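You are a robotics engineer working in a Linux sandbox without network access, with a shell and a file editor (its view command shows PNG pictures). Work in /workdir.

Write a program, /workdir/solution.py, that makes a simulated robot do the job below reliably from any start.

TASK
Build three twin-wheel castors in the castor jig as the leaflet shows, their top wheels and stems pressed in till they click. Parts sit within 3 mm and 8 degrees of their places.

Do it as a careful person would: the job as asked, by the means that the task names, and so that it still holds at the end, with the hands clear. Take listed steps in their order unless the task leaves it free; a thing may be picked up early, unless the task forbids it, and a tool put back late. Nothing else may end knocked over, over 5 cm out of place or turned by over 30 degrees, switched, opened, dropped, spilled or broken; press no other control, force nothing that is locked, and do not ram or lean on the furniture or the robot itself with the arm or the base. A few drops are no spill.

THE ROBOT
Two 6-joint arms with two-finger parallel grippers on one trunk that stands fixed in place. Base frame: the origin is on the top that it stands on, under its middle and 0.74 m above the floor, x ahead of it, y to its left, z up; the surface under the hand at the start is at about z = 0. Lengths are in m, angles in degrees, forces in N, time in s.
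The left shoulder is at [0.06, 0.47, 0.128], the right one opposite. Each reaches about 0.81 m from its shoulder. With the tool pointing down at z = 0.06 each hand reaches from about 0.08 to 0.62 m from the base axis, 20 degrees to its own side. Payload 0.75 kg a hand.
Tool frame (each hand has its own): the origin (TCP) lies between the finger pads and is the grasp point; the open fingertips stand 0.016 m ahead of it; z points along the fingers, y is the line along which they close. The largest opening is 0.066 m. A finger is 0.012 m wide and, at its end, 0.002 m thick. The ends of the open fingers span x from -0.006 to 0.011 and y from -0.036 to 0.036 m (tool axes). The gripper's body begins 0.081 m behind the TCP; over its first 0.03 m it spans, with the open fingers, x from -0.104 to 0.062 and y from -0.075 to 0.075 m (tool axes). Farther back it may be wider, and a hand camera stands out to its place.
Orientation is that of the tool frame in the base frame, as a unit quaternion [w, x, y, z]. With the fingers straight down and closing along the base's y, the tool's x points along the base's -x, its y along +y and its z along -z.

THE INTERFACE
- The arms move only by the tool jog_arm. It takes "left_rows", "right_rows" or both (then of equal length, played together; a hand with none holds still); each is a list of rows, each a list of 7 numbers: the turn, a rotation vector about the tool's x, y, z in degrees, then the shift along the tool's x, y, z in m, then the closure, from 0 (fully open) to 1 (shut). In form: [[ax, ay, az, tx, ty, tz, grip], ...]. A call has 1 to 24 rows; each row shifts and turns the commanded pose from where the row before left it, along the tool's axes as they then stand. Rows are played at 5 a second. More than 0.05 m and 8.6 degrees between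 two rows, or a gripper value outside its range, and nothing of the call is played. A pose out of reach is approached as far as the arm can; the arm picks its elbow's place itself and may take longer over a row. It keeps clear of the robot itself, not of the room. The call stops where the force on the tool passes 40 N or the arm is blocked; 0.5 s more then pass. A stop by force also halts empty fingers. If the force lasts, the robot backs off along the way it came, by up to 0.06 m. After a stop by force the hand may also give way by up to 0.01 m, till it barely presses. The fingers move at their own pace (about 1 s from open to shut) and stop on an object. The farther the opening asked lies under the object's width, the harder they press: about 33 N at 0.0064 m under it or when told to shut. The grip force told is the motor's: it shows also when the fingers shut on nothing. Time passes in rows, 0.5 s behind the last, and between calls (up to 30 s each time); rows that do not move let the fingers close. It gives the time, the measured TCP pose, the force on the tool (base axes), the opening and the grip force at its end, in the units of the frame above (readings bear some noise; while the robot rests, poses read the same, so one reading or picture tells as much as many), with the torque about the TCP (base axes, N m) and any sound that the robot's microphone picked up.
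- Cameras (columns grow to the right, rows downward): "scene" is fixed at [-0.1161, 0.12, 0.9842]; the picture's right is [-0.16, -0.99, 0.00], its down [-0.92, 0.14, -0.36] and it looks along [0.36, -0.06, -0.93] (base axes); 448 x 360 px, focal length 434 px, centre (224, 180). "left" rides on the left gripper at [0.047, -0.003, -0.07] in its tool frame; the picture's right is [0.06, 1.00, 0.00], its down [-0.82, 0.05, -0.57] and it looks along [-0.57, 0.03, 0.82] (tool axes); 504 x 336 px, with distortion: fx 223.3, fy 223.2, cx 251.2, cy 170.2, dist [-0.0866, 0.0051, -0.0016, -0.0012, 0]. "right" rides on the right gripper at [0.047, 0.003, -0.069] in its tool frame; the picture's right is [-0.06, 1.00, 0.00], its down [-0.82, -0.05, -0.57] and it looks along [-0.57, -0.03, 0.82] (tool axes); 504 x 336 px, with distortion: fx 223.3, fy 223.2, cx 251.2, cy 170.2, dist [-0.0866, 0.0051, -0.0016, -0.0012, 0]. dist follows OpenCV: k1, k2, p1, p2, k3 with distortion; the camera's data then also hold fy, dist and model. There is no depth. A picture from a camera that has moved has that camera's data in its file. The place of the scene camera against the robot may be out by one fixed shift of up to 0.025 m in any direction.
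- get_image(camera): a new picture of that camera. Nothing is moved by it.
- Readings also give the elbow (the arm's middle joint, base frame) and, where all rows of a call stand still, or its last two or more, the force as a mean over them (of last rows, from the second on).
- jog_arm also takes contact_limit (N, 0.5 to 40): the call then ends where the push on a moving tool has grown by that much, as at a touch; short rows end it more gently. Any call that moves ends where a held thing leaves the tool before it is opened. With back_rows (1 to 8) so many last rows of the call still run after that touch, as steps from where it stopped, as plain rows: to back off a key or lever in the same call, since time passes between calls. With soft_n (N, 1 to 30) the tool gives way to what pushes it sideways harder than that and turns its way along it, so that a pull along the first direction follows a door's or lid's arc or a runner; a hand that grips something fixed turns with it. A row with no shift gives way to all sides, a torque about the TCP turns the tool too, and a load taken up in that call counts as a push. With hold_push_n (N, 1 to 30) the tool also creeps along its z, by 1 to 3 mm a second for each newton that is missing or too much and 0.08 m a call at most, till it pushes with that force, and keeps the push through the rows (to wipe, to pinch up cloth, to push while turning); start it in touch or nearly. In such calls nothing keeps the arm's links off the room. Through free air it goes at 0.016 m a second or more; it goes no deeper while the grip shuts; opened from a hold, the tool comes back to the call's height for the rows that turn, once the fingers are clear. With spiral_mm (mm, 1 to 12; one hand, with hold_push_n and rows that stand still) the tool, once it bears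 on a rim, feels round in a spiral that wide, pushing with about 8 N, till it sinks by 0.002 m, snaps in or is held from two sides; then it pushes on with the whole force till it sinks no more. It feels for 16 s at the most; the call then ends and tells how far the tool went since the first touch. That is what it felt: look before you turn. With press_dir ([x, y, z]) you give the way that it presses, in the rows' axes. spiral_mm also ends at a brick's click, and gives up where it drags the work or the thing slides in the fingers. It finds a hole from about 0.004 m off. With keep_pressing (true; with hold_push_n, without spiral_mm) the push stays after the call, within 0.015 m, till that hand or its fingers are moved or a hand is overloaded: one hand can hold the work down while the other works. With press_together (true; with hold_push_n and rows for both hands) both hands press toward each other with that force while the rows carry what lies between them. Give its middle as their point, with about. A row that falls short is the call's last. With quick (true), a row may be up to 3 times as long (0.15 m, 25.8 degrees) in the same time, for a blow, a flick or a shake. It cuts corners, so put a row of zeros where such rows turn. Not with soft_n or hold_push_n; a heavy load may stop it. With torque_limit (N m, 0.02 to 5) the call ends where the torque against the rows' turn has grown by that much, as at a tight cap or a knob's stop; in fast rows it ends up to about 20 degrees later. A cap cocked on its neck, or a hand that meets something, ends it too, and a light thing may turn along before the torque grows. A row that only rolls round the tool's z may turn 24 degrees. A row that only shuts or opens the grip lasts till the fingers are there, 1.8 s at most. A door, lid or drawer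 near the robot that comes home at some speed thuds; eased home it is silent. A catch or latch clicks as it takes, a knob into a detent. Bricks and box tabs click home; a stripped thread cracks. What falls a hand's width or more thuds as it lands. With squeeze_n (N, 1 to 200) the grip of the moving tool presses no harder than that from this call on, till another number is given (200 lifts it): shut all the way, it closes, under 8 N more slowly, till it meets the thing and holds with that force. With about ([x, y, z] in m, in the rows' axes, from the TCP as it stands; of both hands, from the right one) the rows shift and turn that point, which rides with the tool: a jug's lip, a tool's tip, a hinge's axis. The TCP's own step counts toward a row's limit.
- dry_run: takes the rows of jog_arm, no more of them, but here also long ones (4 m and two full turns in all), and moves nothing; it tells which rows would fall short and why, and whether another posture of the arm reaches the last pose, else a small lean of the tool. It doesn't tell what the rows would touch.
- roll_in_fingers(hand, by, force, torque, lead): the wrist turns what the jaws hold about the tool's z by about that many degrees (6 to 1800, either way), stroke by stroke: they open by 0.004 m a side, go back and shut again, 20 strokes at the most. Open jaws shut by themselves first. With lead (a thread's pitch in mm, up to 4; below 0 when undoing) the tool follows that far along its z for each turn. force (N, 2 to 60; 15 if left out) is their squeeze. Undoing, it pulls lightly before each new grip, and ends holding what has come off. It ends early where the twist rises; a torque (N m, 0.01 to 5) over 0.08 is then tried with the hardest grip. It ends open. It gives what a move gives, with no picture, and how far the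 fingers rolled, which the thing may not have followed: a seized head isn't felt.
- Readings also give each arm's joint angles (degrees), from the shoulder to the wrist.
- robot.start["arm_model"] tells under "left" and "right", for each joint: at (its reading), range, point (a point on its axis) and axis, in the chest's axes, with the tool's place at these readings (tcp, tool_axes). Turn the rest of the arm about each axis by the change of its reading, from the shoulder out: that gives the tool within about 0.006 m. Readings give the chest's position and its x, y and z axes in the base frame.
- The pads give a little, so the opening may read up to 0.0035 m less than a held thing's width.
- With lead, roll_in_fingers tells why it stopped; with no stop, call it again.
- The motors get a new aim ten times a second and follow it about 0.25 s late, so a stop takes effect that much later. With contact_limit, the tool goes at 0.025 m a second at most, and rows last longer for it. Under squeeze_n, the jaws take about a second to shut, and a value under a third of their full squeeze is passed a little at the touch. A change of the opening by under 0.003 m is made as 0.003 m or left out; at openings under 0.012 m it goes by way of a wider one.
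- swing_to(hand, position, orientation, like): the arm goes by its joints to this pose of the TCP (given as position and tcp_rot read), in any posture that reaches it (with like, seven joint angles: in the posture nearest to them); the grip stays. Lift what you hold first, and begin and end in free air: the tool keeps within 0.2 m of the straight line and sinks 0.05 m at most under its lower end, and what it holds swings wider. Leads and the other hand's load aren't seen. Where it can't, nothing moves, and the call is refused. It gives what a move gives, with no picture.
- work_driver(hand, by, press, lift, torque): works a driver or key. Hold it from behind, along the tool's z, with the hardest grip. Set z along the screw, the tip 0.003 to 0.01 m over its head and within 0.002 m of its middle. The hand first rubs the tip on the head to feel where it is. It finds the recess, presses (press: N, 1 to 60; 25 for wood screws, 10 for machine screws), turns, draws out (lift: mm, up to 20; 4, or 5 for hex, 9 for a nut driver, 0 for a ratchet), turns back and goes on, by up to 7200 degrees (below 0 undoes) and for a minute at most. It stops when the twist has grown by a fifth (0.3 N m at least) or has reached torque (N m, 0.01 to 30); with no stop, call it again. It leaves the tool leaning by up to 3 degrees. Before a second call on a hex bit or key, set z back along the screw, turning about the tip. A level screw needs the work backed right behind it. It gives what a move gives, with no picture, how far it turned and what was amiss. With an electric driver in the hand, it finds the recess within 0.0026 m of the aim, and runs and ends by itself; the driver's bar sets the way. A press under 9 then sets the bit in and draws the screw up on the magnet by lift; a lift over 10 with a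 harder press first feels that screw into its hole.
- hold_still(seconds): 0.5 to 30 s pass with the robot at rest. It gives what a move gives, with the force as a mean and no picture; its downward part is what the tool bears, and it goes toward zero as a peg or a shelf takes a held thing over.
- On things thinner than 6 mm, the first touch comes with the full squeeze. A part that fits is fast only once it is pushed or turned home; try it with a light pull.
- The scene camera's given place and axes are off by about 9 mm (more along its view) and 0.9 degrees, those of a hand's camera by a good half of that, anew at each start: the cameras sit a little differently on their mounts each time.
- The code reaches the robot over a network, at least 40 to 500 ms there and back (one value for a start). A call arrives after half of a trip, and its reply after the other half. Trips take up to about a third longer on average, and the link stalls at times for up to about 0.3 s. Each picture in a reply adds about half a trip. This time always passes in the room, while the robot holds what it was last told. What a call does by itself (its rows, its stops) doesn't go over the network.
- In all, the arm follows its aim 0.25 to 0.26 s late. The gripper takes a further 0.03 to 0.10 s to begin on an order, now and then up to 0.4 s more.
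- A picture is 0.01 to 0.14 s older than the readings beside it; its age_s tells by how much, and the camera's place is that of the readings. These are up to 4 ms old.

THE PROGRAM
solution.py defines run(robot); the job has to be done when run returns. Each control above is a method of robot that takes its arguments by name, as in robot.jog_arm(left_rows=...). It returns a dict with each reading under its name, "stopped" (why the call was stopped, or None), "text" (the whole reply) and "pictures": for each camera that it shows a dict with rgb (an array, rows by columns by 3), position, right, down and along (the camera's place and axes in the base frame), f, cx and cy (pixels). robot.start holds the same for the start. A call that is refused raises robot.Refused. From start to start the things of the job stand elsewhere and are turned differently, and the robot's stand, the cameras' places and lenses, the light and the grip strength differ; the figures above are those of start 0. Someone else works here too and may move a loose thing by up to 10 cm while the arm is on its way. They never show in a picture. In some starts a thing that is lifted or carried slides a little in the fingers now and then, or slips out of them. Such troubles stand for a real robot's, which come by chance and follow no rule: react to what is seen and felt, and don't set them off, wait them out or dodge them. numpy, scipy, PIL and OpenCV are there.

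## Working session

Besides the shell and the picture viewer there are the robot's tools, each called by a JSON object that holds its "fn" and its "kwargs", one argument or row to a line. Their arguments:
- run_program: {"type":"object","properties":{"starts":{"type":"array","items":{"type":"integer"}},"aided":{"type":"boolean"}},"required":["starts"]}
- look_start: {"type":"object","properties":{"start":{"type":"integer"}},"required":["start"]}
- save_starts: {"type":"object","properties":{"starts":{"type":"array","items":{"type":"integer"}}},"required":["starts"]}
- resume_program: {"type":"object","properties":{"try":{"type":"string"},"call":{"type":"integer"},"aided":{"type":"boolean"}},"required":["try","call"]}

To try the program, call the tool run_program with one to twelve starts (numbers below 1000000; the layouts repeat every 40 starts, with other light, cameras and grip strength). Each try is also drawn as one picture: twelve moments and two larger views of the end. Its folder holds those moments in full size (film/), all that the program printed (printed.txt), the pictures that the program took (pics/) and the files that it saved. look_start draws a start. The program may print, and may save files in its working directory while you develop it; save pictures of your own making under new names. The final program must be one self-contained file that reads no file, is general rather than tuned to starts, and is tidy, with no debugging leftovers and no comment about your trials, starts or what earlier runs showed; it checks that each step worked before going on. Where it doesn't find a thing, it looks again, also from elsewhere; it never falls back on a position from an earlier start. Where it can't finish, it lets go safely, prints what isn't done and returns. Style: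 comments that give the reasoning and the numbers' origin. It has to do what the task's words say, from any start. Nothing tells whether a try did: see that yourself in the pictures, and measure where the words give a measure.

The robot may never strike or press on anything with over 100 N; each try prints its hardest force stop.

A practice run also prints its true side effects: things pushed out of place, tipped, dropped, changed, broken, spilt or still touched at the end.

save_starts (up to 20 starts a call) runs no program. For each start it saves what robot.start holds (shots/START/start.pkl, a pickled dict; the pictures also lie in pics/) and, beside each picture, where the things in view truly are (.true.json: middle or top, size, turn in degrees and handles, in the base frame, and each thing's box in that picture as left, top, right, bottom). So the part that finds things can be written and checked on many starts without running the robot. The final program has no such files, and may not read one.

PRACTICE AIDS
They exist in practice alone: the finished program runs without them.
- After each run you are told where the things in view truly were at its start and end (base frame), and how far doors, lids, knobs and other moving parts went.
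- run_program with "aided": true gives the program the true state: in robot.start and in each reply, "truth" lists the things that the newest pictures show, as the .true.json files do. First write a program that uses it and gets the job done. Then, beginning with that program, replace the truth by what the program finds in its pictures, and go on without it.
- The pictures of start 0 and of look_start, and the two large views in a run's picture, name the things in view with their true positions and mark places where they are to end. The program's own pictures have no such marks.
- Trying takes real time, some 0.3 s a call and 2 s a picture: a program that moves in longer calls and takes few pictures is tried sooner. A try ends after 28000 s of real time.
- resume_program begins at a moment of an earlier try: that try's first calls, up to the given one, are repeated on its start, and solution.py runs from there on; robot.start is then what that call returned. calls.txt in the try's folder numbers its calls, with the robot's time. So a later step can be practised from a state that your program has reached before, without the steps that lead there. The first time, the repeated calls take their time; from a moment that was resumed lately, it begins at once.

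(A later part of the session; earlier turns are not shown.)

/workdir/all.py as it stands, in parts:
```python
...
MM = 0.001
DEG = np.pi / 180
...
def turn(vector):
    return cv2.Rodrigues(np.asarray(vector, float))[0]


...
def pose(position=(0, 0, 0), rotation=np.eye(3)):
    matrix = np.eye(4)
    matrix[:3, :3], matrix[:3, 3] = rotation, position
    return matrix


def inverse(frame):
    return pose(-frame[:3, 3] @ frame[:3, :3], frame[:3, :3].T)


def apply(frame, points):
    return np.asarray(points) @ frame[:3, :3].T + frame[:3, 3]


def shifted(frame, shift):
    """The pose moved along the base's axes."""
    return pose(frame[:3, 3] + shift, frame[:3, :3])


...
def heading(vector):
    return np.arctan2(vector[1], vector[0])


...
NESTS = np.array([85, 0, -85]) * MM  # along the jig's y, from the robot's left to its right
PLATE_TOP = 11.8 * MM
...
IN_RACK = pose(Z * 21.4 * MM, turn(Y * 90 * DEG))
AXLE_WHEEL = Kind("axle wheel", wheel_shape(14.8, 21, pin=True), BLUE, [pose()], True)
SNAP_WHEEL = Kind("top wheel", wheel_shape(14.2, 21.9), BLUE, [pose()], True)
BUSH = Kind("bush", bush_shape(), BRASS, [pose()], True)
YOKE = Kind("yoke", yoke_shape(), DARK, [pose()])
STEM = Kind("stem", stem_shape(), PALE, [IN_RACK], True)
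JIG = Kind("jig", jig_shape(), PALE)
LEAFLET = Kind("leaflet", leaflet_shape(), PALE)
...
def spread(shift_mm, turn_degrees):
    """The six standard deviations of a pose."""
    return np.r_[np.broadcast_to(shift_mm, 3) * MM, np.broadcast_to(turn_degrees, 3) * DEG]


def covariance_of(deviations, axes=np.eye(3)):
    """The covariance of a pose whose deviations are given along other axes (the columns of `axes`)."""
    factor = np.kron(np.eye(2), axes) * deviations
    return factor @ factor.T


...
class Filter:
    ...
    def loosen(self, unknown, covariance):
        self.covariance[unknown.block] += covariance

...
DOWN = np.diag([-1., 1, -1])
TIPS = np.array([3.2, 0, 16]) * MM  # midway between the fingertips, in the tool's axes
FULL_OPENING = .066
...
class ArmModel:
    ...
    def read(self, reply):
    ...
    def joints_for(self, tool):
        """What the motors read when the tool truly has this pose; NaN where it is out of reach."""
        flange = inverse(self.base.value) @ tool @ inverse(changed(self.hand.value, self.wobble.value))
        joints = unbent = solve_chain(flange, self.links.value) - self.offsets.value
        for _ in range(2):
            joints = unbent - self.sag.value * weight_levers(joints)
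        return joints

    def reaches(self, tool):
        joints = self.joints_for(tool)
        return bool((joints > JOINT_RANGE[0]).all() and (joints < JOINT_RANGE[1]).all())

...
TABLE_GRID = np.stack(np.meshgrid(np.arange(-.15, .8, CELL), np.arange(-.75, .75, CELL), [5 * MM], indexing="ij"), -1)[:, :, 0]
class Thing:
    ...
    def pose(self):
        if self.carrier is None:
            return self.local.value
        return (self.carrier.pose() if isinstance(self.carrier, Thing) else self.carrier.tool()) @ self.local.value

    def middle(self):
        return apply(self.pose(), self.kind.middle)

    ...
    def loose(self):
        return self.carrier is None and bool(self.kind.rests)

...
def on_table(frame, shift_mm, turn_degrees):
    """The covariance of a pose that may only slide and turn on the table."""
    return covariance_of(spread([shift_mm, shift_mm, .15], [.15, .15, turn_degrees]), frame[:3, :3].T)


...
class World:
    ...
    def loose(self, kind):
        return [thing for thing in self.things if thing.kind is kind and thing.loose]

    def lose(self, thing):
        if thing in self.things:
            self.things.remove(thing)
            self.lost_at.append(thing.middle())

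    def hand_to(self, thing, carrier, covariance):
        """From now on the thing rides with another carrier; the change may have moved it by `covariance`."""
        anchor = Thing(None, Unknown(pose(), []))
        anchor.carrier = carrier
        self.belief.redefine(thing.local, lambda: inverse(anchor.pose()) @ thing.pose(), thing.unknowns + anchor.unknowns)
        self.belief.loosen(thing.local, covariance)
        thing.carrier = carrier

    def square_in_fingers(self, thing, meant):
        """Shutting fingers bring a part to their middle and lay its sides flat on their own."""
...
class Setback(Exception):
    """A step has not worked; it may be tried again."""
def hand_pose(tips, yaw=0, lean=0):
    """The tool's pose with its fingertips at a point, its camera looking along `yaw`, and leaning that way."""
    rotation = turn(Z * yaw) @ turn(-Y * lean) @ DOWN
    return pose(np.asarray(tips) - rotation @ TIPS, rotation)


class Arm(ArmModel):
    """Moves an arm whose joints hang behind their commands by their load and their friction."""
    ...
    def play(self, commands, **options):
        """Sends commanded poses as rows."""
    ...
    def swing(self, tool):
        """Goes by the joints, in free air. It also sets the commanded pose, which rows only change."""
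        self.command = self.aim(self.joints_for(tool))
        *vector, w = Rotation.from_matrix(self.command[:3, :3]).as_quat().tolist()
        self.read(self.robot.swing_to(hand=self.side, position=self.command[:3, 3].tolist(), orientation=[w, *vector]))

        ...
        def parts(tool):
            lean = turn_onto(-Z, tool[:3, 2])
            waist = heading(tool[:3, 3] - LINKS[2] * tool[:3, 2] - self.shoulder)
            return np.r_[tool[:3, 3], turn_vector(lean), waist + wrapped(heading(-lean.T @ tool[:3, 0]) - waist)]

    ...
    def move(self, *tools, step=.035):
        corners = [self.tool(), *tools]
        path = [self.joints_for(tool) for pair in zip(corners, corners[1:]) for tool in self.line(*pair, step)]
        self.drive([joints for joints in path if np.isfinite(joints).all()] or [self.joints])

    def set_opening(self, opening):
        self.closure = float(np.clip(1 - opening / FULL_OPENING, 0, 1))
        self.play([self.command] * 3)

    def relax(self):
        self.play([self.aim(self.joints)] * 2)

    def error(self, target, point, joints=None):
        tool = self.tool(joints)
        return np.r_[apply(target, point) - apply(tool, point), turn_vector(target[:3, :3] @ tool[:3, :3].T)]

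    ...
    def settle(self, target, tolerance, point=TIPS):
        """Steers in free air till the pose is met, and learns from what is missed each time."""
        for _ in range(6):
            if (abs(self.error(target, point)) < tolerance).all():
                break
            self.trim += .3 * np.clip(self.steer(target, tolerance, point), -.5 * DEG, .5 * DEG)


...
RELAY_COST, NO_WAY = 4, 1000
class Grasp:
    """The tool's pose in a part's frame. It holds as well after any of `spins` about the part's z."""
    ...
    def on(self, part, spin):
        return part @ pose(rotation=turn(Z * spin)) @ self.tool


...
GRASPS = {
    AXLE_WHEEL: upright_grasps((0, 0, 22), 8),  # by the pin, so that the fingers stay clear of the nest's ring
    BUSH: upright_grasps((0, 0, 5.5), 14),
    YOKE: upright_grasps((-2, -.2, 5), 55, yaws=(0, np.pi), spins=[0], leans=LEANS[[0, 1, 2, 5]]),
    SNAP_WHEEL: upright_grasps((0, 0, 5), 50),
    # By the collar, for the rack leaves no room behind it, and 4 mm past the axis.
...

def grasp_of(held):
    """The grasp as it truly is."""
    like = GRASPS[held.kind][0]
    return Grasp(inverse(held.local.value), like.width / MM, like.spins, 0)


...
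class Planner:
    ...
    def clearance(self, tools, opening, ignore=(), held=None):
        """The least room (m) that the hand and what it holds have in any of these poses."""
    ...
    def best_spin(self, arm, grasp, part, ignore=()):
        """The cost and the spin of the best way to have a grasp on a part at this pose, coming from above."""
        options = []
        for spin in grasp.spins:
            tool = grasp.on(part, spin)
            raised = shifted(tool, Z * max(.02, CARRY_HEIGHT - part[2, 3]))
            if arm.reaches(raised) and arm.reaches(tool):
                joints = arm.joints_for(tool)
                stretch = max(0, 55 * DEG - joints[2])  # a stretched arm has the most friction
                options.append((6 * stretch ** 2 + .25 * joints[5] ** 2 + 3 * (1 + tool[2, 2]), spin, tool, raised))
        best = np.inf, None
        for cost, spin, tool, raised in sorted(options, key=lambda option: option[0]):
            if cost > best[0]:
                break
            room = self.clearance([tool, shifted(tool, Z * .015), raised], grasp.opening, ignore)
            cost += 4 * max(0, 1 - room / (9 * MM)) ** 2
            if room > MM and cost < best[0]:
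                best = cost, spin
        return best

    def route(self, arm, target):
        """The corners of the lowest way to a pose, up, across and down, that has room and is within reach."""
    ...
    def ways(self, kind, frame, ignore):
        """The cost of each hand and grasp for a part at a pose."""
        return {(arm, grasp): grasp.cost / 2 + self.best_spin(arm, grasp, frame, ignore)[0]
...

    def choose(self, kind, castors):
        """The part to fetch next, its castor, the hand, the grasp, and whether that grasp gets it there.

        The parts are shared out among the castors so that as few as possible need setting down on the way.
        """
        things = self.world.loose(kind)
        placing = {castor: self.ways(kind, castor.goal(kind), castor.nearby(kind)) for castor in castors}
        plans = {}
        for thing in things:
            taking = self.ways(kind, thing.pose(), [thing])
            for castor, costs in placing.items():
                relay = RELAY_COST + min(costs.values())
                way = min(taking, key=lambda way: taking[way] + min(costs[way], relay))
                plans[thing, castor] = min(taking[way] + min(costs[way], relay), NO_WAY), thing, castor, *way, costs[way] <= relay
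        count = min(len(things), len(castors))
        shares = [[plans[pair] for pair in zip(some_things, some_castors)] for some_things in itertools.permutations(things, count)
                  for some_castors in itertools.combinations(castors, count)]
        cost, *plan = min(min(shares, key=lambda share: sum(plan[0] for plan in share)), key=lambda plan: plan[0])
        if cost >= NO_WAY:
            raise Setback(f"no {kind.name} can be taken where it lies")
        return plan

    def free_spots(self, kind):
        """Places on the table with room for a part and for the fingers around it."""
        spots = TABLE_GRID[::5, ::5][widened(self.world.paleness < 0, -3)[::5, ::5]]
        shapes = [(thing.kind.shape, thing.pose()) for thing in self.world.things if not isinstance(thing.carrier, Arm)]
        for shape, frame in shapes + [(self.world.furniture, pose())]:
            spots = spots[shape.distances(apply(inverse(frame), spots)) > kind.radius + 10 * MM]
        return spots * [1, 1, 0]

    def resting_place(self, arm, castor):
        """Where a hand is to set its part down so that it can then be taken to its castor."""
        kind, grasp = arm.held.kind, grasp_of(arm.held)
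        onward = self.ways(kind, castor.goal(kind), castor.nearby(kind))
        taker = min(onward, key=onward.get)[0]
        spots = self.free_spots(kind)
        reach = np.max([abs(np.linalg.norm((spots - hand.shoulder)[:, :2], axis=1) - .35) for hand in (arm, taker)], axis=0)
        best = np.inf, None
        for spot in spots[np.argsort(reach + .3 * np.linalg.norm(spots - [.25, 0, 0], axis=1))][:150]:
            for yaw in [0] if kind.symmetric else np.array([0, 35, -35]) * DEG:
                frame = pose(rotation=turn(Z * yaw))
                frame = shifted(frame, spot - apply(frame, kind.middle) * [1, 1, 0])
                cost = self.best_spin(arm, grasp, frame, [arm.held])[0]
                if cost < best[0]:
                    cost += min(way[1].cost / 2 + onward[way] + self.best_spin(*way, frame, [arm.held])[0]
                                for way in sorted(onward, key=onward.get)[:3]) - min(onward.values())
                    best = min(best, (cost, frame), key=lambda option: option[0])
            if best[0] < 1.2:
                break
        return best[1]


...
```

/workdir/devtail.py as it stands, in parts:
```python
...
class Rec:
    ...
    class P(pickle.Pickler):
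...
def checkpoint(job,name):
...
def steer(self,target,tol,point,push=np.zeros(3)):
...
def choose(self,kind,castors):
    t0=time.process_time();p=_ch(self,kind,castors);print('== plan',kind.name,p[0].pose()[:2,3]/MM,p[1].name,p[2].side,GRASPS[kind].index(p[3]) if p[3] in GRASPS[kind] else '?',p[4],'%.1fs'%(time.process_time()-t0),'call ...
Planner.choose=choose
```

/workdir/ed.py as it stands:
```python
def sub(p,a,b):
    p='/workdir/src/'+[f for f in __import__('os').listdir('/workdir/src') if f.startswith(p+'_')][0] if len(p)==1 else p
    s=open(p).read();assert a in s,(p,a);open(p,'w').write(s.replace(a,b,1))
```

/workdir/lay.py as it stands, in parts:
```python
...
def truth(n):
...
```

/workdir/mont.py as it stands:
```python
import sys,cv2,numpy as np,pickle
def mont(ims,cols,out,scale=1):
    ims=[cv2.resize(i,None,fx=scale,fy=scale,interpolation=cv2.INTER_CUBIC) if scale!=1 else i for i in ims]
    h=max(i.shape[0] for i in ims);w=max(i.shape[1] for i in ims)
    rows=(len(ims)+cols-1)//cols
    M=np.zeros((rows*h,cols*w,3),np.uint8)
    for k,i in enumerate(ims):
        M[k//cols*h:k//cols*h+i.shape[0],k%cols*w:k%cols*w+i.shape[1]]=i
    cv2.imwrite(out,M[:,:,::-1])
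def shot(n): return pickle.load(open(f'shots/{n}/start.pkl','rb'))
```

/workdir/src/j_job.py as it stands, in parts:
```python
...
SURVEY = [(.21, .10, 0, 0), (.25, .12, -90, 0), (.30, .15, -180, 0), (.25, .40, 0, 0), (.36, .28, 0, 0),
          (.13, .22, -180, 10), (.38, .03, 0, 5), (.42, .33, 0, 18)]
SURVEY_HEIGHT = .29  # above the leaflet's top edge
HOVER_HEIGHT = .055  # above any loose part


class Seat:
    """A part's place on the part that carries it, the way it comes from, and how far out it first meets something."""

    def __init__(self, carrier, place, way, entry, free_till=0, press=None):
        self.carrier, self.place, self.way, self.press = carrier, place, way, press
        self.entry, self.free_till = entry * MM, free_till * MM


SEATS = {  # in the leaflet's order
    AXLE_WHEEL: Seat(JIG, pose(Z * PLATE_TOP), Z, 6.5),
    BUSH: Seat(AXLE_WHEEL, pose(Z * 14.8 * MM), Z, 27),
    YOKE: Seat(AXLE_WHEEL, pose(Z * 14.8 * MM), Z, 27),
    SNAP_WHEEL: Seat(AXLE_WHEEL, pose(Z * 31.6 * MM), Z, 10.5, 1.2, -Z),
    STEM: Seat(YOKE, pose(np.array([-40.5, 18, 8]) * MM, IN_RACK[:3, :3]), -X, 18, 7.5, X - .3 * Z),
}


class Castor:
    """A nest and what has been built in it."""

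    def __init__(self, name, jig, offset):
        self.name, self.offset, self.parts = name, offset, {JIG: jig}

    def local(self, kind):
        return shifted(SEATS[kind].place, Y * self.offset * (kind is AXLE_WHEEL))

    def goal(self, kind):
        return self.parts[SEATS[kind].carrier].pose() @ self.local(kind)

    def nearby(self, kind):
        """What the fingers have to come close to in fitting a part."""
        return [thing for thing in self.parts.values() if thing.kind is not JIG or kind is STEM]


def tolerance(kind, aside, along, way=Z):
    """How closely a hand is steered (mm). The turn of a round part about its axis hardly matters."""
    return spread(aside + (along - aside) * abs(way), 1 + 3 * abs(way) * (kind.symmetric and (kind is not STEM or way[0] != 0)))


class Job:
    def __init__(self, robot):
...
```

```bash
cd /workdir && cat lib.py; python viz.py 015 c10 c13 c15 c24 13 24
```

```text
import glob,pickle,sys
exec(compile(''.join(open(f).read() for f in sorted(glob.glob('/workdir/src/*.py'))),'/workdir/all.py','exec'))
open('/workdir/all.py','w').write(''.join(open(f).read() for f in sorted(glob.glob('/workdir/src/*.py'))))
from mont import mont,shot
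np.set_printoptions(precision=2,suppress=True,linewidth=170)
```

View /workdir/v/a.png

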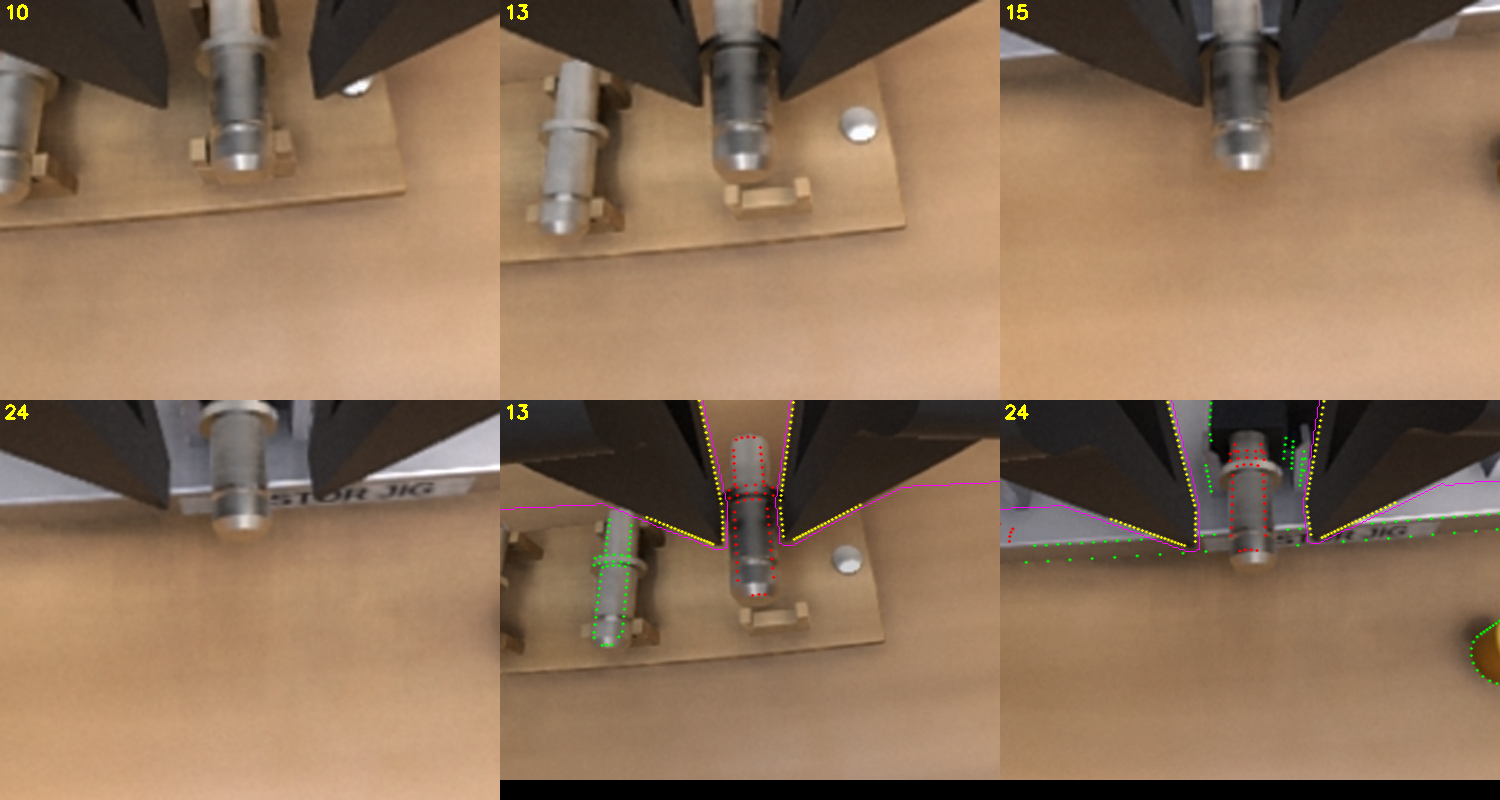

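```bash
cd /workdir && cp -r src src_bak1 && python - <<'EOF'
s=open('src/j_job.py').read()
head=s[:s.index('class Seat:')]
body='''class Seat:
    """A part's place on the part that carries it, the way it comes from, how far out (mm) it first
    meets that part, and how far out it needs pressing."""

    def __init__(self, carrier, place, way, entry, free_till=0):
        self.carrier, self.place, self.way = carrier, place, way
        self.entry, self.free_till = entry * MM, free_till * MM


SEATS = {  # in the leaflet's order
    AXLE_WHEEL: Seat(JIG, pose(Z * PLATE_TOP), Z, 6.5),
    BUSH: Seat(AXLE_WHEEL, pose(Z * 14.8 * MM), Z, 27),
    YOKE: Seat(AXLE_WHEEL, pose(Z * 14.8 * MM), Z, 27),
    SNAP_WHEEL: Seat(AXLE_WHEEL, pose(Z * 31.6 * MM), Z, 10.5, 1.2),
    STEM: Seat(YOKE, pose(np.array([-40.5, 18, 8]) * MM, IN_RACK[:3, :3]), -X, 18, 7.5),
}
MOST_SETBACKS = 8  # in a row, with no part fitted in between


class Castor:
    """A nest and what has been built in it. `parts` also has a stem that lies in its socket unpressed."""

    def __init__(self, name, jig, offset):
        self.name, self.offset, self.parts, self.done = name, offset, {JIG: jig}, set()

    def local(self, kind):
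        return shifted(SEATS[kind].place, Y * self.offset * (kind is AXLE_WHEEL))

    def goal(self, kind):
        return self.parts[SEATS[kind].carrier].pose() @ self.local(kind)

    def way(self, kind):
        return self.parts[SEATS[kind].carrier].pose()[:3, :3] @ SEATS[kind].way

    def nearby(self, kind):
        """What the fingers have to come close to in fitting a part."""
        return [thing for thing in self.parts.values() if thing.kind is not JIG or kind is STEM]


def tolerance(kind, aside, along, way=Z):
    """How closely a hand is steered (mm). The turn of a round part about its axis hardly matters."""
    way = abs(way).round()
    return spread(aside + (along - aside) * way, 1 + 3 * way * (kind.symmetric and (kind is not STEM or way[0] != 0)))


class Insertion:
    """The last stretch of a held part's way. `goal` gives the part's pose at its end as it is now believed to be."""

    def __init__(self, arm, goal, way, spin):
        self.arm, self.thing, self.goal, self.way, self.spin = arm, arm.held, goal, way, spin

    def tool(self, gap):
        return shifted(grasp_of(self.thing).on(self.goal(), self.spin), self.way * gap)

    def nose(self):
        """The point of the part that enters first, in the tool's axes."""
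        return apply(self.thing.local.value, Z * self.thing.kind.height * (self.thing.kind is STEM))

    def gap(self):
        return -self.arm.error(self.tool(0), self.nose())[:3] @ self.way

    def line_up(self, gap):
        self.arm.settle(self.tool(gap), tolerance(self.thing.kind, .8, 1.5, self.way), self.nose())

    def step_to(self, gap, push):
        self.arm.steer(self.tool(gap), tolerance(self.thing.kind, .5, 1, self.way), self.nose(), push)

    def slide(self, end):
        """Moves the part in by steps till its gap is `end`. False if it sticks before, under a light push."""
        stalls = 0
        for _ in range(16):
            before = self.gap()
            self.step_to(before - np.clip(before - end + 1.5 * MM, 2 * MM, 5.5 * MM), -self.way * 1.5 * stalls)
            stalls = stalls + 1 if before - self.gap() < MM else 0
            if self.gap() < end + (1.8 if stalls else .5) * MM or stalls > 3:
                break
        return self.gap() < end + 1.8 * MM

    def press(self, pushes):
        """Pushes harder by steps till the click is heard. Sideways the hand follows the castor in its play."""
        self.arm.heard = ""
        for push in pushes:
            drift = -self.arm.error(self.tool(0), self.nose())[:3]
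            drift[2] *= abs(self.way[2])
            self.arm.steer(shifted(self.tool(-MM), drift), tolerance(self.thing.kind, .5, 1, self.way), self.nose(), push)
            if "snap" in self.arm.heard or "click" in self.arm.heard:
                return True
        return False


class Job:
    def __init__(self, robot):
        self.world = World()
        self.arms = [Arm(robot, side, self.world) for side in ("left", "right")]
        self.planner = Planner(self.world, self.arms)
        self.castors = []

    def begin(self):
        for arm in self.arms:
            arm.swing(pose([*arm.reading[:2, 3], SURVEY_HEIGHT + .02], DOWN))
            arm.move(self.parking(arm))
        for arm in self.arms:
            for view in SURVEY[:3]:
                self.survey(arm, view)
        for arm in self.arms[::-1]:
            for view in SURVEY[3:]:
                if any(len(self.world.loose(kind)) < 3 for kind in GRASPS):
                    self.survey(arm, view)
        if not all(arm.calibrated for arm in self.arms):
            raise Setback("the jig is not to be seen")
        self.castors = [Castor(name, self.world.jig, offset) for name, offset in zip(("left", "middle", "right"), NESTS)]

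    def build(self):
        setbacks = 0
        while self.missing():
            kind = self.missing()[0][0]
            try:
                setbacks *= not self.add_part(kind, [castor for other, castor in self.missing() if other is kind])
            except Setback as setback:
                print(f"Setback: {setback}.")
                setbacks += 1
                self.recover()
                if setbacks > MOST_SETBACKS:
                    raise

    def missing(self):
        return [(kind, castor) for kind in SEATS for castor in self.castors if kind not in castor.done]

    def finish(self):
        for arm in self.arms:
            self.park(arm)
        for kind, castor in self.missing():
            print(f"Not done: the {kind.name} of the {castor.name} castor.")

    # -- getting about and looking

    @staticmethod
    def parking(arm):
        return hand_pose([.26, .5 * arm.sign, SURVEY_HEIGHT])

    def park(self, arm):
        if np.linalg.norm((arm.tool() - self.parking(arm))[:3, 3]) > .05:
            arm.move(*self.planner.route(arm, self.parking(arm)))

    def travel(self, arm, target):
        self.park(self.arms[arm is self.arms[0]])
        arm.move(*self.planner.route(arm, target))

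    def survey(self, arm, view):
        x, y, yaw, lean = view
        arm.closure = 0
        self.travel(arm, hand_pose([x, y * arm.sign, SURVEY_HEIGHT], yaw * arm.sign * DEG, lean * DEG))
        arm.look()

    def search(self, kind, count):
        """Looks till so many loose parts are known: where parts have gone missing, then all over the table."""
        views = [view for place in self.world.lost_at[::-1] for view in self.planner.views_round(place)]
        self.world.lost_at = []
        for arm, view in views + list(itertools.product(self.arms, SURVEY)):
            if len(self.world.loose(kind)) < count:
                self.survey(arm, view)
        if not self.world.loose(kind):
            raise Setback(f"no {kind.name} is to be found")

    # -- handling parts

    def add_part(self, kind, castors):
        """The next step towards a part of this kind in one of these castors. True if one is now fitted."""
        holder = next((arm for arm in self.arms if arm.held), None)
        unpressed = [castor for castor in castors if kind in castor.parts]
        if unpressed:
            self.press_stem(unpressed[0])
            return True
        if holder is None:
            self.search(kind, len(castors))
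            thing, self.bound_for, arm, grasp = self.planner.choose(kind, castors)
            self.pick(arm, thing, grasp)
            return False
        castor = self.bound_for
        spin = self.planner.spin_to_fit(holder, castor)
        if spin is None:
            self.set_down(holder, castor)
            return False
        self.fit(holder, castor, spin)
        return kind in castor.done

    def recover(self):
        for arm in self.arms:
            if arm.held and arm.opening < 3 * MM:
                print("dropped", arm.held.kind.name)
                self.world.lose(arm.held)
                arm.held = None

    def pick(self, arm, thing, grasp):
        kind = thing.kind
        chosen = self.planner.best_spin(arm, grasp, thing.pose(), [thing])[1]

        def tool(raised=0):
            return shifted(grasp.on(thing.pose(), chosen), Z * raised)

        def look():
            if thing not in arm.look().measured:
                self.world.lose(thing)
            if thing not in self.world.loose(kind):
                raise Setback(f"the {kind.name} is not where it was")

        hover = HOVER_HEIGHT - apply(tool(), TIPS)[2]
        arm.closure = 1 - grasp.opening / FULL_OPENING
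        self.travel(arm, tool(hover))
        look()
        if (self.planner.clearance([tool(), tool(.015)], grasp.opening, [thing]) < 0 or not arm.reaches(tool())
                or (abs(arm.error(tool(hover), TIPS)) > spread(20, 20)).any()):
            raise Setback(f"the {kind.name} has to be taken another way")
        over = apply(thing.pose(), kind.corners)[:, 2].max() + 3 * MM - apply(tool(), TIPS)[2]
        arm.move(tool(over), step=.01)
        arm.settle(tool(over), tolerance(kind, 1.5, 4))
        if over > .017:
            arm.move(tool(4 * MM), step=6 * MM)
        arm.settle(tool(), tolerance(kind, 2, 3))
        look()
        arm.settle(tool(), tolerance(kind, .6 if kind is STEM else 1, 1))
        self.shut_on(arm, thing, grasp, chosen)
        arm.move(shifted(arm.tool(), Z * .025), step=8 * MM)
        arm.look()

    def shut_on(self, arm, thing, grasp, spin):
        arm.set_opening(0)
        if not -4.5 * MM < arm.opening - grasp.width < 1.5 * MM:  # the pads give by up to 3.5 mm
            arm.set_opening(grasp.opening)
            raise Setback(f"the fingers have not closed well on the {thing.kind.name}")
        self.world.hand_to(thing, arm, covariance_of(spread(.7, 1.5)))
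        self.world.square_in_fingers(thing, inverse(grasp.on(pose(), spin)))
        arm.held = thing

    def fit(self, arm, castor, spin):
        kind, seat = arm.held.kind, SEATS[arm.held.kind]
        insertion = Insertion(arm, lambda: castor.goal(kind), castor.way(kind), spin)
        self.travel(arm, insertion.tool(seat.entry + 10 * MM))
        arm.look()
        insertion.line_up(seat.entry + 3 * MM)
        # Push fits take 24 N at the most.
        if not insertion.slide(seat.free_till) or kind is SNAP_WHEEL and not insertion.press(np.outer(range(4, 33, 4), -Z)):
            arm.relax()
            arm.move(insertion.tool(seat.entry + 10 * MM), step=5 * MM)
            raise Setback(f"the {kind.name} has not gone in")
        if kind is STEM:  # left to itself, it sags by some degrees about its nose
            nose = pose(Z * STEM.height)
            self.leave(arm, castor, shifted(castor.local(kind), -X * insertion.gap()) @ nose @ pose(rotation=turn(-Y * 3 * DEG)) @ inverse(nose))
        else:
            castor.done.add(kind)
            self.leave(arm, castor, castor.local(kind))

    def press_stem(self, castor):
        """Fingers on the collar meet the yoke before the stem is home, so it is pressed by its shank.

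        The nearer arm does it: the other's waist would give way farther than the robot allows.
        """
        stem = castor.parts[STEM]
        arm = min(self.arms, key=lambda arm: abs(stem.middle() - arm.shoulder)[1] + .1 * abs(stem.middle() - arm.tool()[:3, 3])[1])

        def tool(raised=0):
            return shifted(BY_SHANK.on(stem.pose(), 0), Z * raised)

        arm.closure = 1 - BY_SHANK.opening / FULL_OPENING
        self.travel(arm, tool(.025))
        arm.look()
        arm.settle(tool(.013), tolerance(STEM, 1.5, 3))
        arm.settle(tool(), tolerance(STEM, .8, 1.2, X))
        arm.look()
        self.shut_on(arm, stem, BY_SHANK, 0)
        insertion = Insertion(arm, lambda: castor.goal(STEM), castor.way(STEM), 0)
        # First straight, till the nose bears. A harder push would tip the castor over the nest's ring,
        # which lies 17 mm lower and 65 mm ahead, unless it aims at that ring.
        clicked = insertion.press([*np.outer((0, 2, 4), X), *np.outer(np.arange(8, 21, 1.5), X - .27 * Z)])
        if clicked:
            castor.done.add(STEM)
        self.leave(arm, castor, shifted(castor.local(STEM), -X * 2 * MM * (not clicked)))
        if not clicked:
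            raise Setback("the stem has not clicked")

    def leave(self, arm, castor, local):
        thing = castor.parts[arm.held.kind] = arm.held
        self.world.seat(thing, castor.parts[SEATS[thing.kind].carrier], local, on_table(local, .4, 1.5 * (thing.kind is YOKE)))
        self.world.belief.loosen(castor.parts[AXLE_WHEEL].local, on_table(pose(), .4, 0))
        self.let_go(arm)

    def set_down(self, arm, castor):
        frame, spin = self.planner.resting_place(arm, castor)
        insertion = Insertion(arm, lambda: frame, Z, spin)
        self.travel(arm, insertion.tool(HOVER_HEIGHT))
        arm.look()
        arm.move(insertion.tool(6 * MM), step=.01)
        insertion.slide(0)
        self.world.seat(arm.held, None, frame, on_table(frame, 2, 3))
        self.let_go(arm)

    def let_go(self, arm):
        thing, arm.held = arm.held, None
        arm.relax()
        arm.set_opening(min(FULL_OPENING, arm.opening + 13 * MM))
        arm.move(shifted(arm.tool(), Z * .04), step=.01)
        return thing in arm.look().measured


def run(robot):
    job = Job(robot)
    try:
        job.begin()
        job.build()
    except (Setback, robot.Refused) as trouble:
        print(f"Giving up: {trouble}.")
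    job.finish()
'''
open('src/j_job.py','w').write(head+body)
from ed import sub
sub('i','''def grasp_of(held):''','''BY_SHANK = Grasp(inverse(IN_RACK) @ hand_pose(np.array([-10, 0, 17.4]) * MM), 10.5, [0], 0)


def grasp_of(held):''')
sub('i','''}


BY_SHANK''','''}
BY_SHANK''')
sub('i','''"""The part to fetch next, its castor, the hand, the grasp, and whether that grasp gets it there.''','''"""The part to fetch next, its castor, the hand and the grasp.''')
sub('i',''', thing, castor, *way, costs[way] <= relay''',''', thing, castor, *way''')
sub('i','''    def free_spots(self, kind):''','''    def spin_to_fit(self, arm, castor):
        """How a hand is to turn what it holds for a castor; None if it had better set it down to be taken anew."""
        kind, ignore = arm.held.kind, castor.nearby(arm.held.kind) + [arm.held]
        cost, spin = self.best_spin(arm, grasp_of(arm.held), castor.goal(kind), ignore)
        return spin if cost < RELAY_COST or cost < RELAY_COST + 1 + min(self.ways(kind, castor.goal(kind), ignore).values()) else None

    def views_round(self, place):
        """Hands and views, as in the survey, that show a place and all within 0.1 m of it."""
        views = []
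        for arm, yaw, lean in itertools.product(self.arms, range(-180, 180, 45), (0, 18)):
            tool = hand_pose(Z * SURVEY_HEIGHT, yaw * arm.sign * DEG, lean * DEG)
            camera = tool @ arm.mount.value
            ray = camera[:3, :3] @ [0, -.53, 1]  # the middle of what the fingers leave in view
            tool = shifted(tool, (place - camera[:3, 3] + ray * camera[2, 3] / ray[2]) * [1, 1, 0])
            if arm.reaches(tool) and self.clearance([tool], FULL_OPENING) > .01:
                x, y, _ = apply(tool, TIPS)
                views.append((np.linalg.norm(arm.joints_for(tool) - arm.joints), yaw * arm.sign % 180, arm, (x, y * arm.sign, yaw, lean)))
        by_strip = {}
        for _, strip, arm, view in sorted(views, key=lambda view: view[0]):
            by_strip.setdefault(strip, (arm, view))
        return list(by_strip.values())

    def free_spots(self, kind):''')
sub('i','''        best = np.inf, None
        for spot in''','''        best = np.inf, None, None
        for spot in''')
sub('i','''                cost = self.best_spin(arm, grasp, frame, [arm.held])[0]
''','''                cost, spin = self.best_spin(arm, grasp, frame, [arm.held])
''')
sub('i','(cost, frame), key','(cost, frame, spin), key')
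sub('i','''                break
        return best[1]''','''                break
        if best[1] is None:
            raise Setback(f"there is no room to set the {kind.name} down")
        return best[1:]''')
sub('j','''SURVEY_HEIGHT = .29  # above the leaflet's top edge
''','')
sub('i','''LEANS =''','''SURVEY_HEIGHT = .29  # above the leaflet's top edge
LEANS =''')
sub('/workdir/devtail.py',"else '?',p[4],","else '?',")
EOF
cat > f1.py <<'EOF'
def main(robot):
    t0=time.time()
    job=Job(robot);job.begin()
    go(job,t0)
def go(job,t0):
    _a=Job.add_part
    def add(self,kind,castors):
        n=len(self.arms[0].robot.log)-1+getattr(self,'base',0)
        checkpoint(self,str(n));r=_a(self,kind,castors)
        if r: print('DONE',kind.name,'real %.0f cpu %.0f sim %.0f'%(time.time()-t0,time.process_time(),max(a.reply['time_s'] for a in self.arms)))
        return r
    Job.add_part=add
    try: job.build()
    except Setback as s: print('GIVING UP',s)
    checkpoint(job,'end');job.finish()
    print('\n'*3000)
EOF
cat lay.py; ls t*.py; grep -l choose t*.py
```

```text
import json,numpy as np
def truth(n):
    T={}
    for c in ['scene','left','right']:
        for t in json.load(open(f'shots/{n}/pics/000_{c}.true.json'))['things']:
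            T[(t['name'],tuple(t['centre']))]=t
    return list(T.values())
if __name__=='__main__':
    import collections
    A=collections.defaultdict(list)
    for n in range(40):
        T=truth(n)
        c=collections.Counter(t['name'] for t in T)
        print(n,dict(c))
        for t in T: A[t['name']].append(t['centre']+[t['yaw'],t['tilt']]+t['size'])
    for k,v in A.items():
        v=np.array(v);print(k,len(v));print(v.min(0));print(v.max(0))
    import cv2
    im=np.full((800,1300,3),255,np.uint8)
    col={'axle wheel':(255,0,0),'brass bush':(0,180,255),'castor yoke':(0,0,0),'snap wheel':(255,200,0),'castor stem':(0,0,255),'leaflet':(0,200,0)}
    P=lambda x,y:(int(650-y*1000),int(750-x*1000))
    for g in np.arange(-.6,.8,.1):
        cv2.line(im,P(g,-.7),P(g,.7),(220,220,220));cv2.line(im,P(-.1,g),P(.8,g),(220,220,220))
    for k,v in A.items():
        for t in v:
            cv2.circle(im,P(t[0],t[1]),4,col.get(k,(255,0,255)),-1)
            if k in('castor yoke','castor stem','leaflet'):
                cv2.line(im,P(t[0],t[1]),P(t[0]+.02*np.cos(np.radians(t[3])),t[1]+.02*np.sin(np.radians(t[3]))),col[k])
    for p in[(0,0),(.06,.47),(.06,-.47)]: cv2.circle(im,P(*p),40,(0,0,0),2)
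    cv2.imwrite('v/a.png',im)
t1.py
t2.py
t3.py
t4.py
t5.py
t6.py
```

```bash
cd /workdir && python - <<'EOF'
from lay import truth
for t in truth(3): print({k:v for k,v in t.items() if k not in('box',)})
import json
print({k:v for k,v in json.load(open('shots/3/pics/000_scene.true.json')).items() if k!='things'})
EOF
```

```text
{'name': 'axle wheel', 'centre': [0.551, 0.332, 0.021], 'size': [0.05, 0.05, 0.042], 'yaw': -170.0, 'tilt': 0, 'foot_top_z': [0.0, 0.042]}
{'name': 'brass bush', 'centre': [0.219, 0.043, 0.008], 'size': [0.014, 0.014, 0.017], 'yaw': 106.0, 'tilt': 0, 'foot_top_z': [0.0, 0.017]}
{'name': 'castor yoke', 'centre': [0.382, 0.185, 0.008], 'size': [0.056, 0.016, 0.05], 'yaw': -113.0, 'tilt': 90, 'foot_top_z': [0.0, 0.016]}
{'name': 'axle wheel', 'centre': [0.449, -0.011, 0.021], 'size': [0.05, 0.05, 0.042], 'yaw': -174.0, 'tilt': 0, 'foot_top_z': [0.0, 0.042]}
{'name': 'brass bush', 'centre': [0.302, 0.367, 0.008], 'size': [0.014, 0.014, 0.017], 'yaw': 160.0, 'tilt': 0, 'foot_top_z': [0.0, 0.017]}
{'name': 'castor yoke', 'centre': [0.334, 0.308, 0.008], 'size': [0.056, 0.016, 0.05], 'yaw': -91.0, 'tilt': 90, 'foot_top_z': [0.0, 0.016]}
{'name': 'axle wheel', 'centre': [0.516, 0.199, 0.021], 'size': [0.05, 0.05, 0.042], 'yaw': -27.0, 'tilt': 0, 'foot_top_z': [0.0, 0.042]}
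{'name': 'castor yoke', 'centre': [0.422, 0.353, 0.008], 'size': [0.056, 0.016, 0.05], 'yaw': -119.0, 'tilt': 90, 'foot_top_z': [0.0, 0.016]}
{'name': 'snap wheel', 'centre': [0.131, -0.266, 0.008], 'size': [0.05, 0.05, 0.015], 'yaw': -106.0, 'tilt': 0, 'foot_top_z': [0.0, 0.015]}
{'name': 'castor stem', 'centre': [0.237, -0.215, 0.021], 'size': [0.016, 0.016, 0.042], 'yaw': -90.0, 'tilt': 90, 'foot_top_z': [0.012, 0.03]}
{'name': 'snap wheel', 'centre': [0.149, 0.013, 0.008], 'size': [0.05, 0.05, 0.015], 'yaw': -68.0, 'tilt': 0, 'foot_top_z': [0.0, 0.015]}
{'name': 'castor stem', 'centre': [0.237, -0.261, 0.021], 'size': [0.016, 0.016, 0.042], 'yaw': -90.0, 'tilt': 90, 'foot_top_z': [0.012, 0.03]}
{'name': 'snap wheel', 'centre': [0.334, -0.416, 0.008], 'size': [0.05, 0.05, 0.015], 'yaw': 118.0, 'tilt': 0, 'foot_top_z': [0.0, 0.015]}
{'name': 'castor stem', 'centre': [0.237, -0.306, 0.021], 'size': [0.016, 0.016, 0.042], 'yaw': -90.0, 'tilt': 90, 'foot_top_z': [0.012, 0.03]}
{'name': 'leaflet', 'centre': [0.606, -0.077, 0.133], 'size': [0.42, 0.193, 0.265], 'yaw': -92.0, 'tilt': 0, 'foot_top_z': [0.0, 0.265]}
{'time_s': 0.0}
```

```bash
cd /workdir && cat > t7.py <<'EOF'
from lib import *
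from lay import truth
import time
K={'axle wheel':AXLE_WHEEL,'brass bush':BUSH,'castor yoke':YOKE,'snap wheel':SNAP_WHEEL,'castor stem':STEM,'leaflet':LEAFLET}
class R: pass
def make(n):
    r=R();r.start=pickle.load(open(f'shots/{n}/start.pkl','rb'));job=Job(r);w=job.world;T=truth(n)
    st=[t['centre'] for t in T if t['name']=='castor stem']
    if len(st)<3: return None
    x,y=np.mean(st,0)[:2]+[.068,.26]
    w.jig=w.add(JIG,pose([x,y,0]),np.eye(6)*1e-8)
    for t in T:
        k=K[t['name']];f=pose(rotation=turn(Z*(t['yaw']+90)*DEG))@(k.rests[0] if k.rests else pose())
        f=shifted(f,(t['centre']-apply(f,k.middle))*[1,1,0]);w.add(k,f,np.eye(6)*1e-8)
    w.paleness[:]=-1;g=TABLE_GRID
    w.paleness[(abs(g[...,0]-x+.068)<.025)&(abs(g[...,1]-y+.26)<.085)]=1
    job.castors=[Castor(name,w.jig,o) for name,o in zip('LMR',NESTS)]
    for a in job.arms: a.joints=a.joints_for(job.parking(a))
    return job
if __name__=='__main__':
  for n in map(int,sys.argv[1:]):
    job=make(n)
    if not job: print(n,'no stems');continue
    out=[];t0=time.time();w=job.world;P=job.planner
    for kind in SEATS:
        s=''
        for it in range(8):
            cs=[c for c in job.castors if kind not in c.parts]
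            if not cs or not w.loose(kind): break
            try:
                thing,c,arm,grasp=P.choose(kind,cs)
                cost,spin=P.best_spin(arm,grasp,thing.pose(),[thing]);arm.joints=arm.joints_for(grasp.on(thing.pose(),spin));w.hand_to(thing,arm,0);arm.held=thing
                lean=lambda:round(np.arccos(min(1,-arm.tool()[2,2]))/DEG)
                s+=' '+arm.side[0]+(str(lean()) if lean() else '')+('!' if cost>3 else '')
                spin=P.spin_to_fit(arm,c)
                if spin is None:
                    f,spin=P.resting_place(arm,c);w.seat(thing,None,f,0);s+='>T'
                else:
                    arm.joints=arm.joints_for(grasp_of(thing).on(c.goal(kind),spin))
                    w.seat(thing,c.parts[SEATS[kind].carrier],c.local(kind),0);c.parts[kind]=thing;s+='>'+c.name+(str(lean()) if kind is STEM and lean() else '')
                arm.held=None
            except Setback as e: s+=' FAIL '+str(e);arm.held=None;break
        for c in job.castors:
            if kind not in c.parts:
                t=w.add(kind,pose(),np.eye(6)*0);w.seat(t,c.parts[SEATS[kind].carrier],c.local(kind),0);c.parts[kind]=t;s+=' ?'
        out.append(s)
    print(n,(w.jig.pose()[:2,3]/MM).round(),'|'.join(out),'%.0fs'%(time.time()-t0),flush=True)
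EOF
export OMP_NUM_THREADS=1; (timeout 570 python t7.py $(seq 0 19) > o1.txt 2>&1 &  timeout 570 python t7.py $(seq 20 39) > o2.txt 2>&1; wait); cat o1.txt o2.txt
```

```text
0 [305.  -1.]  l>L r>R l>M| r>R l>L l>M| l>M l>L l18>T r>R| r>R r>M r10>L| r8>R4 r8>M4 r12>L24 5s
1 [255.  50.]  l>L l>M l>R| l>L ? ?| l>M l>R l>L| r>R l>L r>M| r12>R4 r12>M8 r8>L32 5s
2 [ 305. -101.]  l>L r10>R l25>M| ? ? ?| l>L l>T r>M l>T r>R| r>R r>L r>M| r4>R8 r8>M8 r8>L4 4s
3 [305.  -1.]  l>M r18>R l12>L| l>L l>M ?| l>L l>M l>T r>R| r>R l>L r>M| r8>R4 r8>M4 r12>L24 4s
4 [305.  99.]  l>R l>M l>L| l>M l>R ?| l>L l>M l10>R| r>R r18>M l18>L| r12>R8 l24>L8 r8>M28 5s
5 [305.  -1.]  l>L l>M l32>R| l>L l>M ?| l>L l>M FAIL no yoke can be taken where it lies ?| r>R r>M r10>L| r8>R4 r8>M4 r12>L24 4s
6 [255. -50.]  l>L r>R l>M| l>L l>M ?| l>L l>M l>T r>R| r>R r>M r>L| r8>M4 r12>L8 r16>R8 6s
7 [255. -50.]  l>L r>R l>M| l>L r>M r>R| l>L l>M l12>T r>R| r>R r>M r>L| r8>M4 r12>L8 r16>R8 7s
8 [255. -50.]  r>R l>L r12>M| l>M l12>L r18>R| l>L l>M l10>T r>R| r>R r>M r>L| r8>M4 r12>L8 r16>R8 8s
9 [205.  -0.]  l>L l>M l10>R| r>M l>L ?| l>L l>M l10>R| r>M r>R l>L| r4>R4 r16>M4 r12>L16 7s
10 [305.  -1.]  l>L l>M l18>R| l>L r>R ?| l>L l18>M FAIL no yoke can be taken where it lies ?| r>M l10>L r12>R| r8>R4 r8>M4 r12>L24 6s
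11 [305. 100.]  l>M l10>R l12>L| l>L l>R l>M| l>L l>M l10>R| r>R r18>M l18>L| r12>R8 l24>L8 r8>M28 5s
12 [255. -50.]  l>L l>M r10>R| l>L r>M r>R| l>L l>M l>T r>R| r>R l>L r>M| r8>M4 r12>L8 r16>R8 7s
13 [305.  -1.]  l>L l>M r10>R| l>L l>M ?| l>L l>M l10>T r>R| r>R r>M l10>L| r8>R4 r8>M4 r12>L24 5s
14 [255. 100.]  l>L l>M r>R| l>R l>M l12>L| l>L l>M l>R| r>R l>L r10>M| r12>R4 l20>L12 r8>M20 7s
15 [305.  -1.]  l>M l12>L l18>R| l>L l>M r>R| l>M l>L l>T r>R| r>R r>M r18>L| r8>R4 r8>M4 r12>L24 6s
16 [305.  -1.]  l>L l>M l18>R| l>L l>M ?| l>L l>M l10>T r>R| r>R r>M r18>L| r8>R4 r8>M4 r12>L24 4s
17 [305.  -1.]  r>R l>L l>M| l>L l>M r>R| l>L l>M FAIL no yoke can be taken where it lies ?| r>R l>L r>M| r8>R4 r8>M4 r12>L24 7s
18 [ 305. -101.]  r>R l>L r10>M| r>R l>L r32!>M| l>L r18>M l>T r>R| r>R r>L r>M| r4>R8 r8>M8 r8>L4 5s
19 [305.  -1.]  l>M l>L r10>R| l>L l>M l18>R| l>M l>L l>T r>R| r>R r>M l>L| r8>R4 r8>M4 r12>L24 6s
20 [305.  49.]  l>R l12>L l12>M| l>M l>L r>R| l>L l>M l10>R| r>R l>L r10>M| r12>R4 r12>M12 r8>L32 7s
21 [ 305. -101.]  r>R l>L l18>M| l>L r>M r12>R| l>L l>T r>R l10>T r>M| r>L r>R r>M| r4>R8 r8>M8 r8>L4 6s
22 [ 305. -101.]  l>L r10>R r18>M| r12!>M ? ?| l>L l>T r>M l>T r>R| r>M r10>L r12>R| r4>R8 r8>M8 r8>L4 5s
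23 [ 305. -101.]  l>L l18>M l>T r>R| r>R r>M l>L| l>L l>T r>M l18>T r>R| r>L r>R r>M| r4>R8 r8>M8 r8>L4 7s
24 [255.  50.]  l>L r>R l>M| l>M l>L l!>R| l>M l>L l>R| l>L r>R r>M| r12>R4 r12>M8 r8>L32 6s
25 [305. -51.]  l>L r>R l10>M| l>L r>R l10>M| l>L l10>M l>T r>R| r>M r>R r10>L| r8>R8 r8>M4 r8>L12 5s
26 [305.  -1.]  l>L l>M r>R| r>R r>M l12>L| l>M l>L l>T r>R| r>R r>M l10>L| r8>R4 r8>M4 r12>L24 5s
27 [305.  -1.]  r>R l>M l12>L| l>L r>R l>M| l>L l>M l10>T r>R| r>R r>M r10>L| r8>R4 r8>M4 r12>L24 6s
28 [ 305. -101.]  l>L l18>M l>T r>R| r>M l>L r>R| l>L l>T r>M l>T r>R| r>L r>R r>M| r4>R8 r8>M8 r8>L4 7s
29 [305. -51.]  l>L r>M r>R| l10>M l>L ?| l>L l18>M l>T r>R| r>M r>R r10>L| r8>R8 r8>M4 r8>L12 5s
30 no stems
31 [ 305. -101.]  r>R l>L l18>M| l>L r10>M r10>R| l>L l>T r>R FAIL no yoke can be taken where it lies ?| r>L r>M r>R| r4>R8 r8>M8 r8>L4 5s
32 [305.  49.]  l>L l>M l>R| l>L l>M l>R| l>L l>M l10>R| r>R l>L r10>M| r12>R4 r12>M12 r8>L32 4s
33 [305. -51.]  l>L l10>M r18>R| l>L l18>M r18>R| l>L l10>M l12>T r>R| r>M r>R l>L| r8>R8 r8>M4 r8>L12 5s
34 [ 305. -100.]  l>L r10>R r10>M| r>M l>L ?| l>L l>T r>M l18>T r>R| r>M r>L r>R| r4>R8 r8>M8 r8>L4 6s
35 [ 305. -101.]  r>R l>L r10>M| r>R l>L l18>M| l>L l>T r>M l>T r>R| r>M r>L r>R| r4>R8 r8>M8 r8>L4 6s
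36 [305.  99.]  l>M l>R l>L| l>R l>M ?| l>M l>L FAIL no yoke can be taken where it lies ?| l>L r>R r18>M| r12>R8 l24>L8 r8>M28 3s
37 [ 305. -101.]  r>R r>M l>L| r>M l>L r>R| l>L r18>M l10>T r>R| r>M r>L r12>R| r4>R8 r8>M8 r8>L4 5s
38 [305. -51.]  l>L r>R l10>M| l>L ? ?| l>L l10>M l>T r>R| r>R r>M r10>L| r8>R8 r8>M4 r8>L12 4s
39 [ 305. -101.]  r>R r>M l12>L| r>R r10>M l10>L| l>L r18>M l>T r>R| r>L r>R r>M| r4>R8 r8>M8 r8>L4 7s
```

```bash
cd /workdir && cat > t8.py <<'EOF'
from t7 import *
for n in (5,10,17,31,36):
    job=make(n);w=job.world;P=job.planner;a=job.arms[0]
    for t in w.loose(YOKE):
        ways=P.ways(YOKE,t.pose(),[t])
        if min(ways.values())<3: continue
        print(n,t.pose()[:2,3]/MM,heading(t.pose()[:3,0])/DEG,[(o.kind.name,((o.middle()-t.pose()[:3,3])[:2]/MM).round()) for o in w.things if o is not t and (np.linalg.norm(o.middle()-t.middle())<.11 or o.kind is LEAFLET)])
        for g in GRASPS[YOKE][:4]:
            T=g.on(t.pose(),0);print('    ',a.reaches(T),a.reaches(shifted(T,Z*.08)),'%.1f'%(P.clearance([T,shifted(T,Z*.015),shifted(T,Z*.08)],g.opening,[t])/MM),'%.1f'%(P.clearance([T,shifted(T,Z*.015)],g.opening,[t]+[o for o in w.things if o.kind is LEAFLET])/MM))
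EOF
python t8.py
```

```text
5 [279.   170.16] -29.000000000000004 [('yoke', array([88., 48.])), ('axle wheel', array([-51., -83.])), ('leaflet', array([ 278., -252.]))]
     True True -2.8 -2.8
     True True -1.8 -1.8
     True True -1.4 -1.4
     True True -4.3 -4.3
10 [294.67 175.42] 29.999999999999996 [('leaflet', array([290., -98.]))]
     True True -0.1 -0.1
     True True -0.4 -0.4
     True True -0.7 -0.7
     True True 0.3 0.3
17 [435.3  137.06] -10.0 [('bush', array([ 27., 100.])), ('leaflet', array([  98., -260.]))]
     True True -56.0 20.0
     True True -33.8 16.5
     True True -19.6 13.8
     True True -60.3 15.8
31 [329.37  68.07] 23.0 [('bush', array([-113.,   36.])), ('leaflet', array([ 257., -164.]))]
     True True -5.0 -5.0
     True True -4.1 -4.1
     True True -4.8 -4.8
     True True -5.6 -5.6
36 [504.33 356.27] -9.0 [('bush', array([-88.,  35.])), ('leaflet', array([  76., -291.]))]
     True True -25.2 20.0
     True True -21.3 16.5
     True True -8.4 13.8
     True True -27.1 15.8
```

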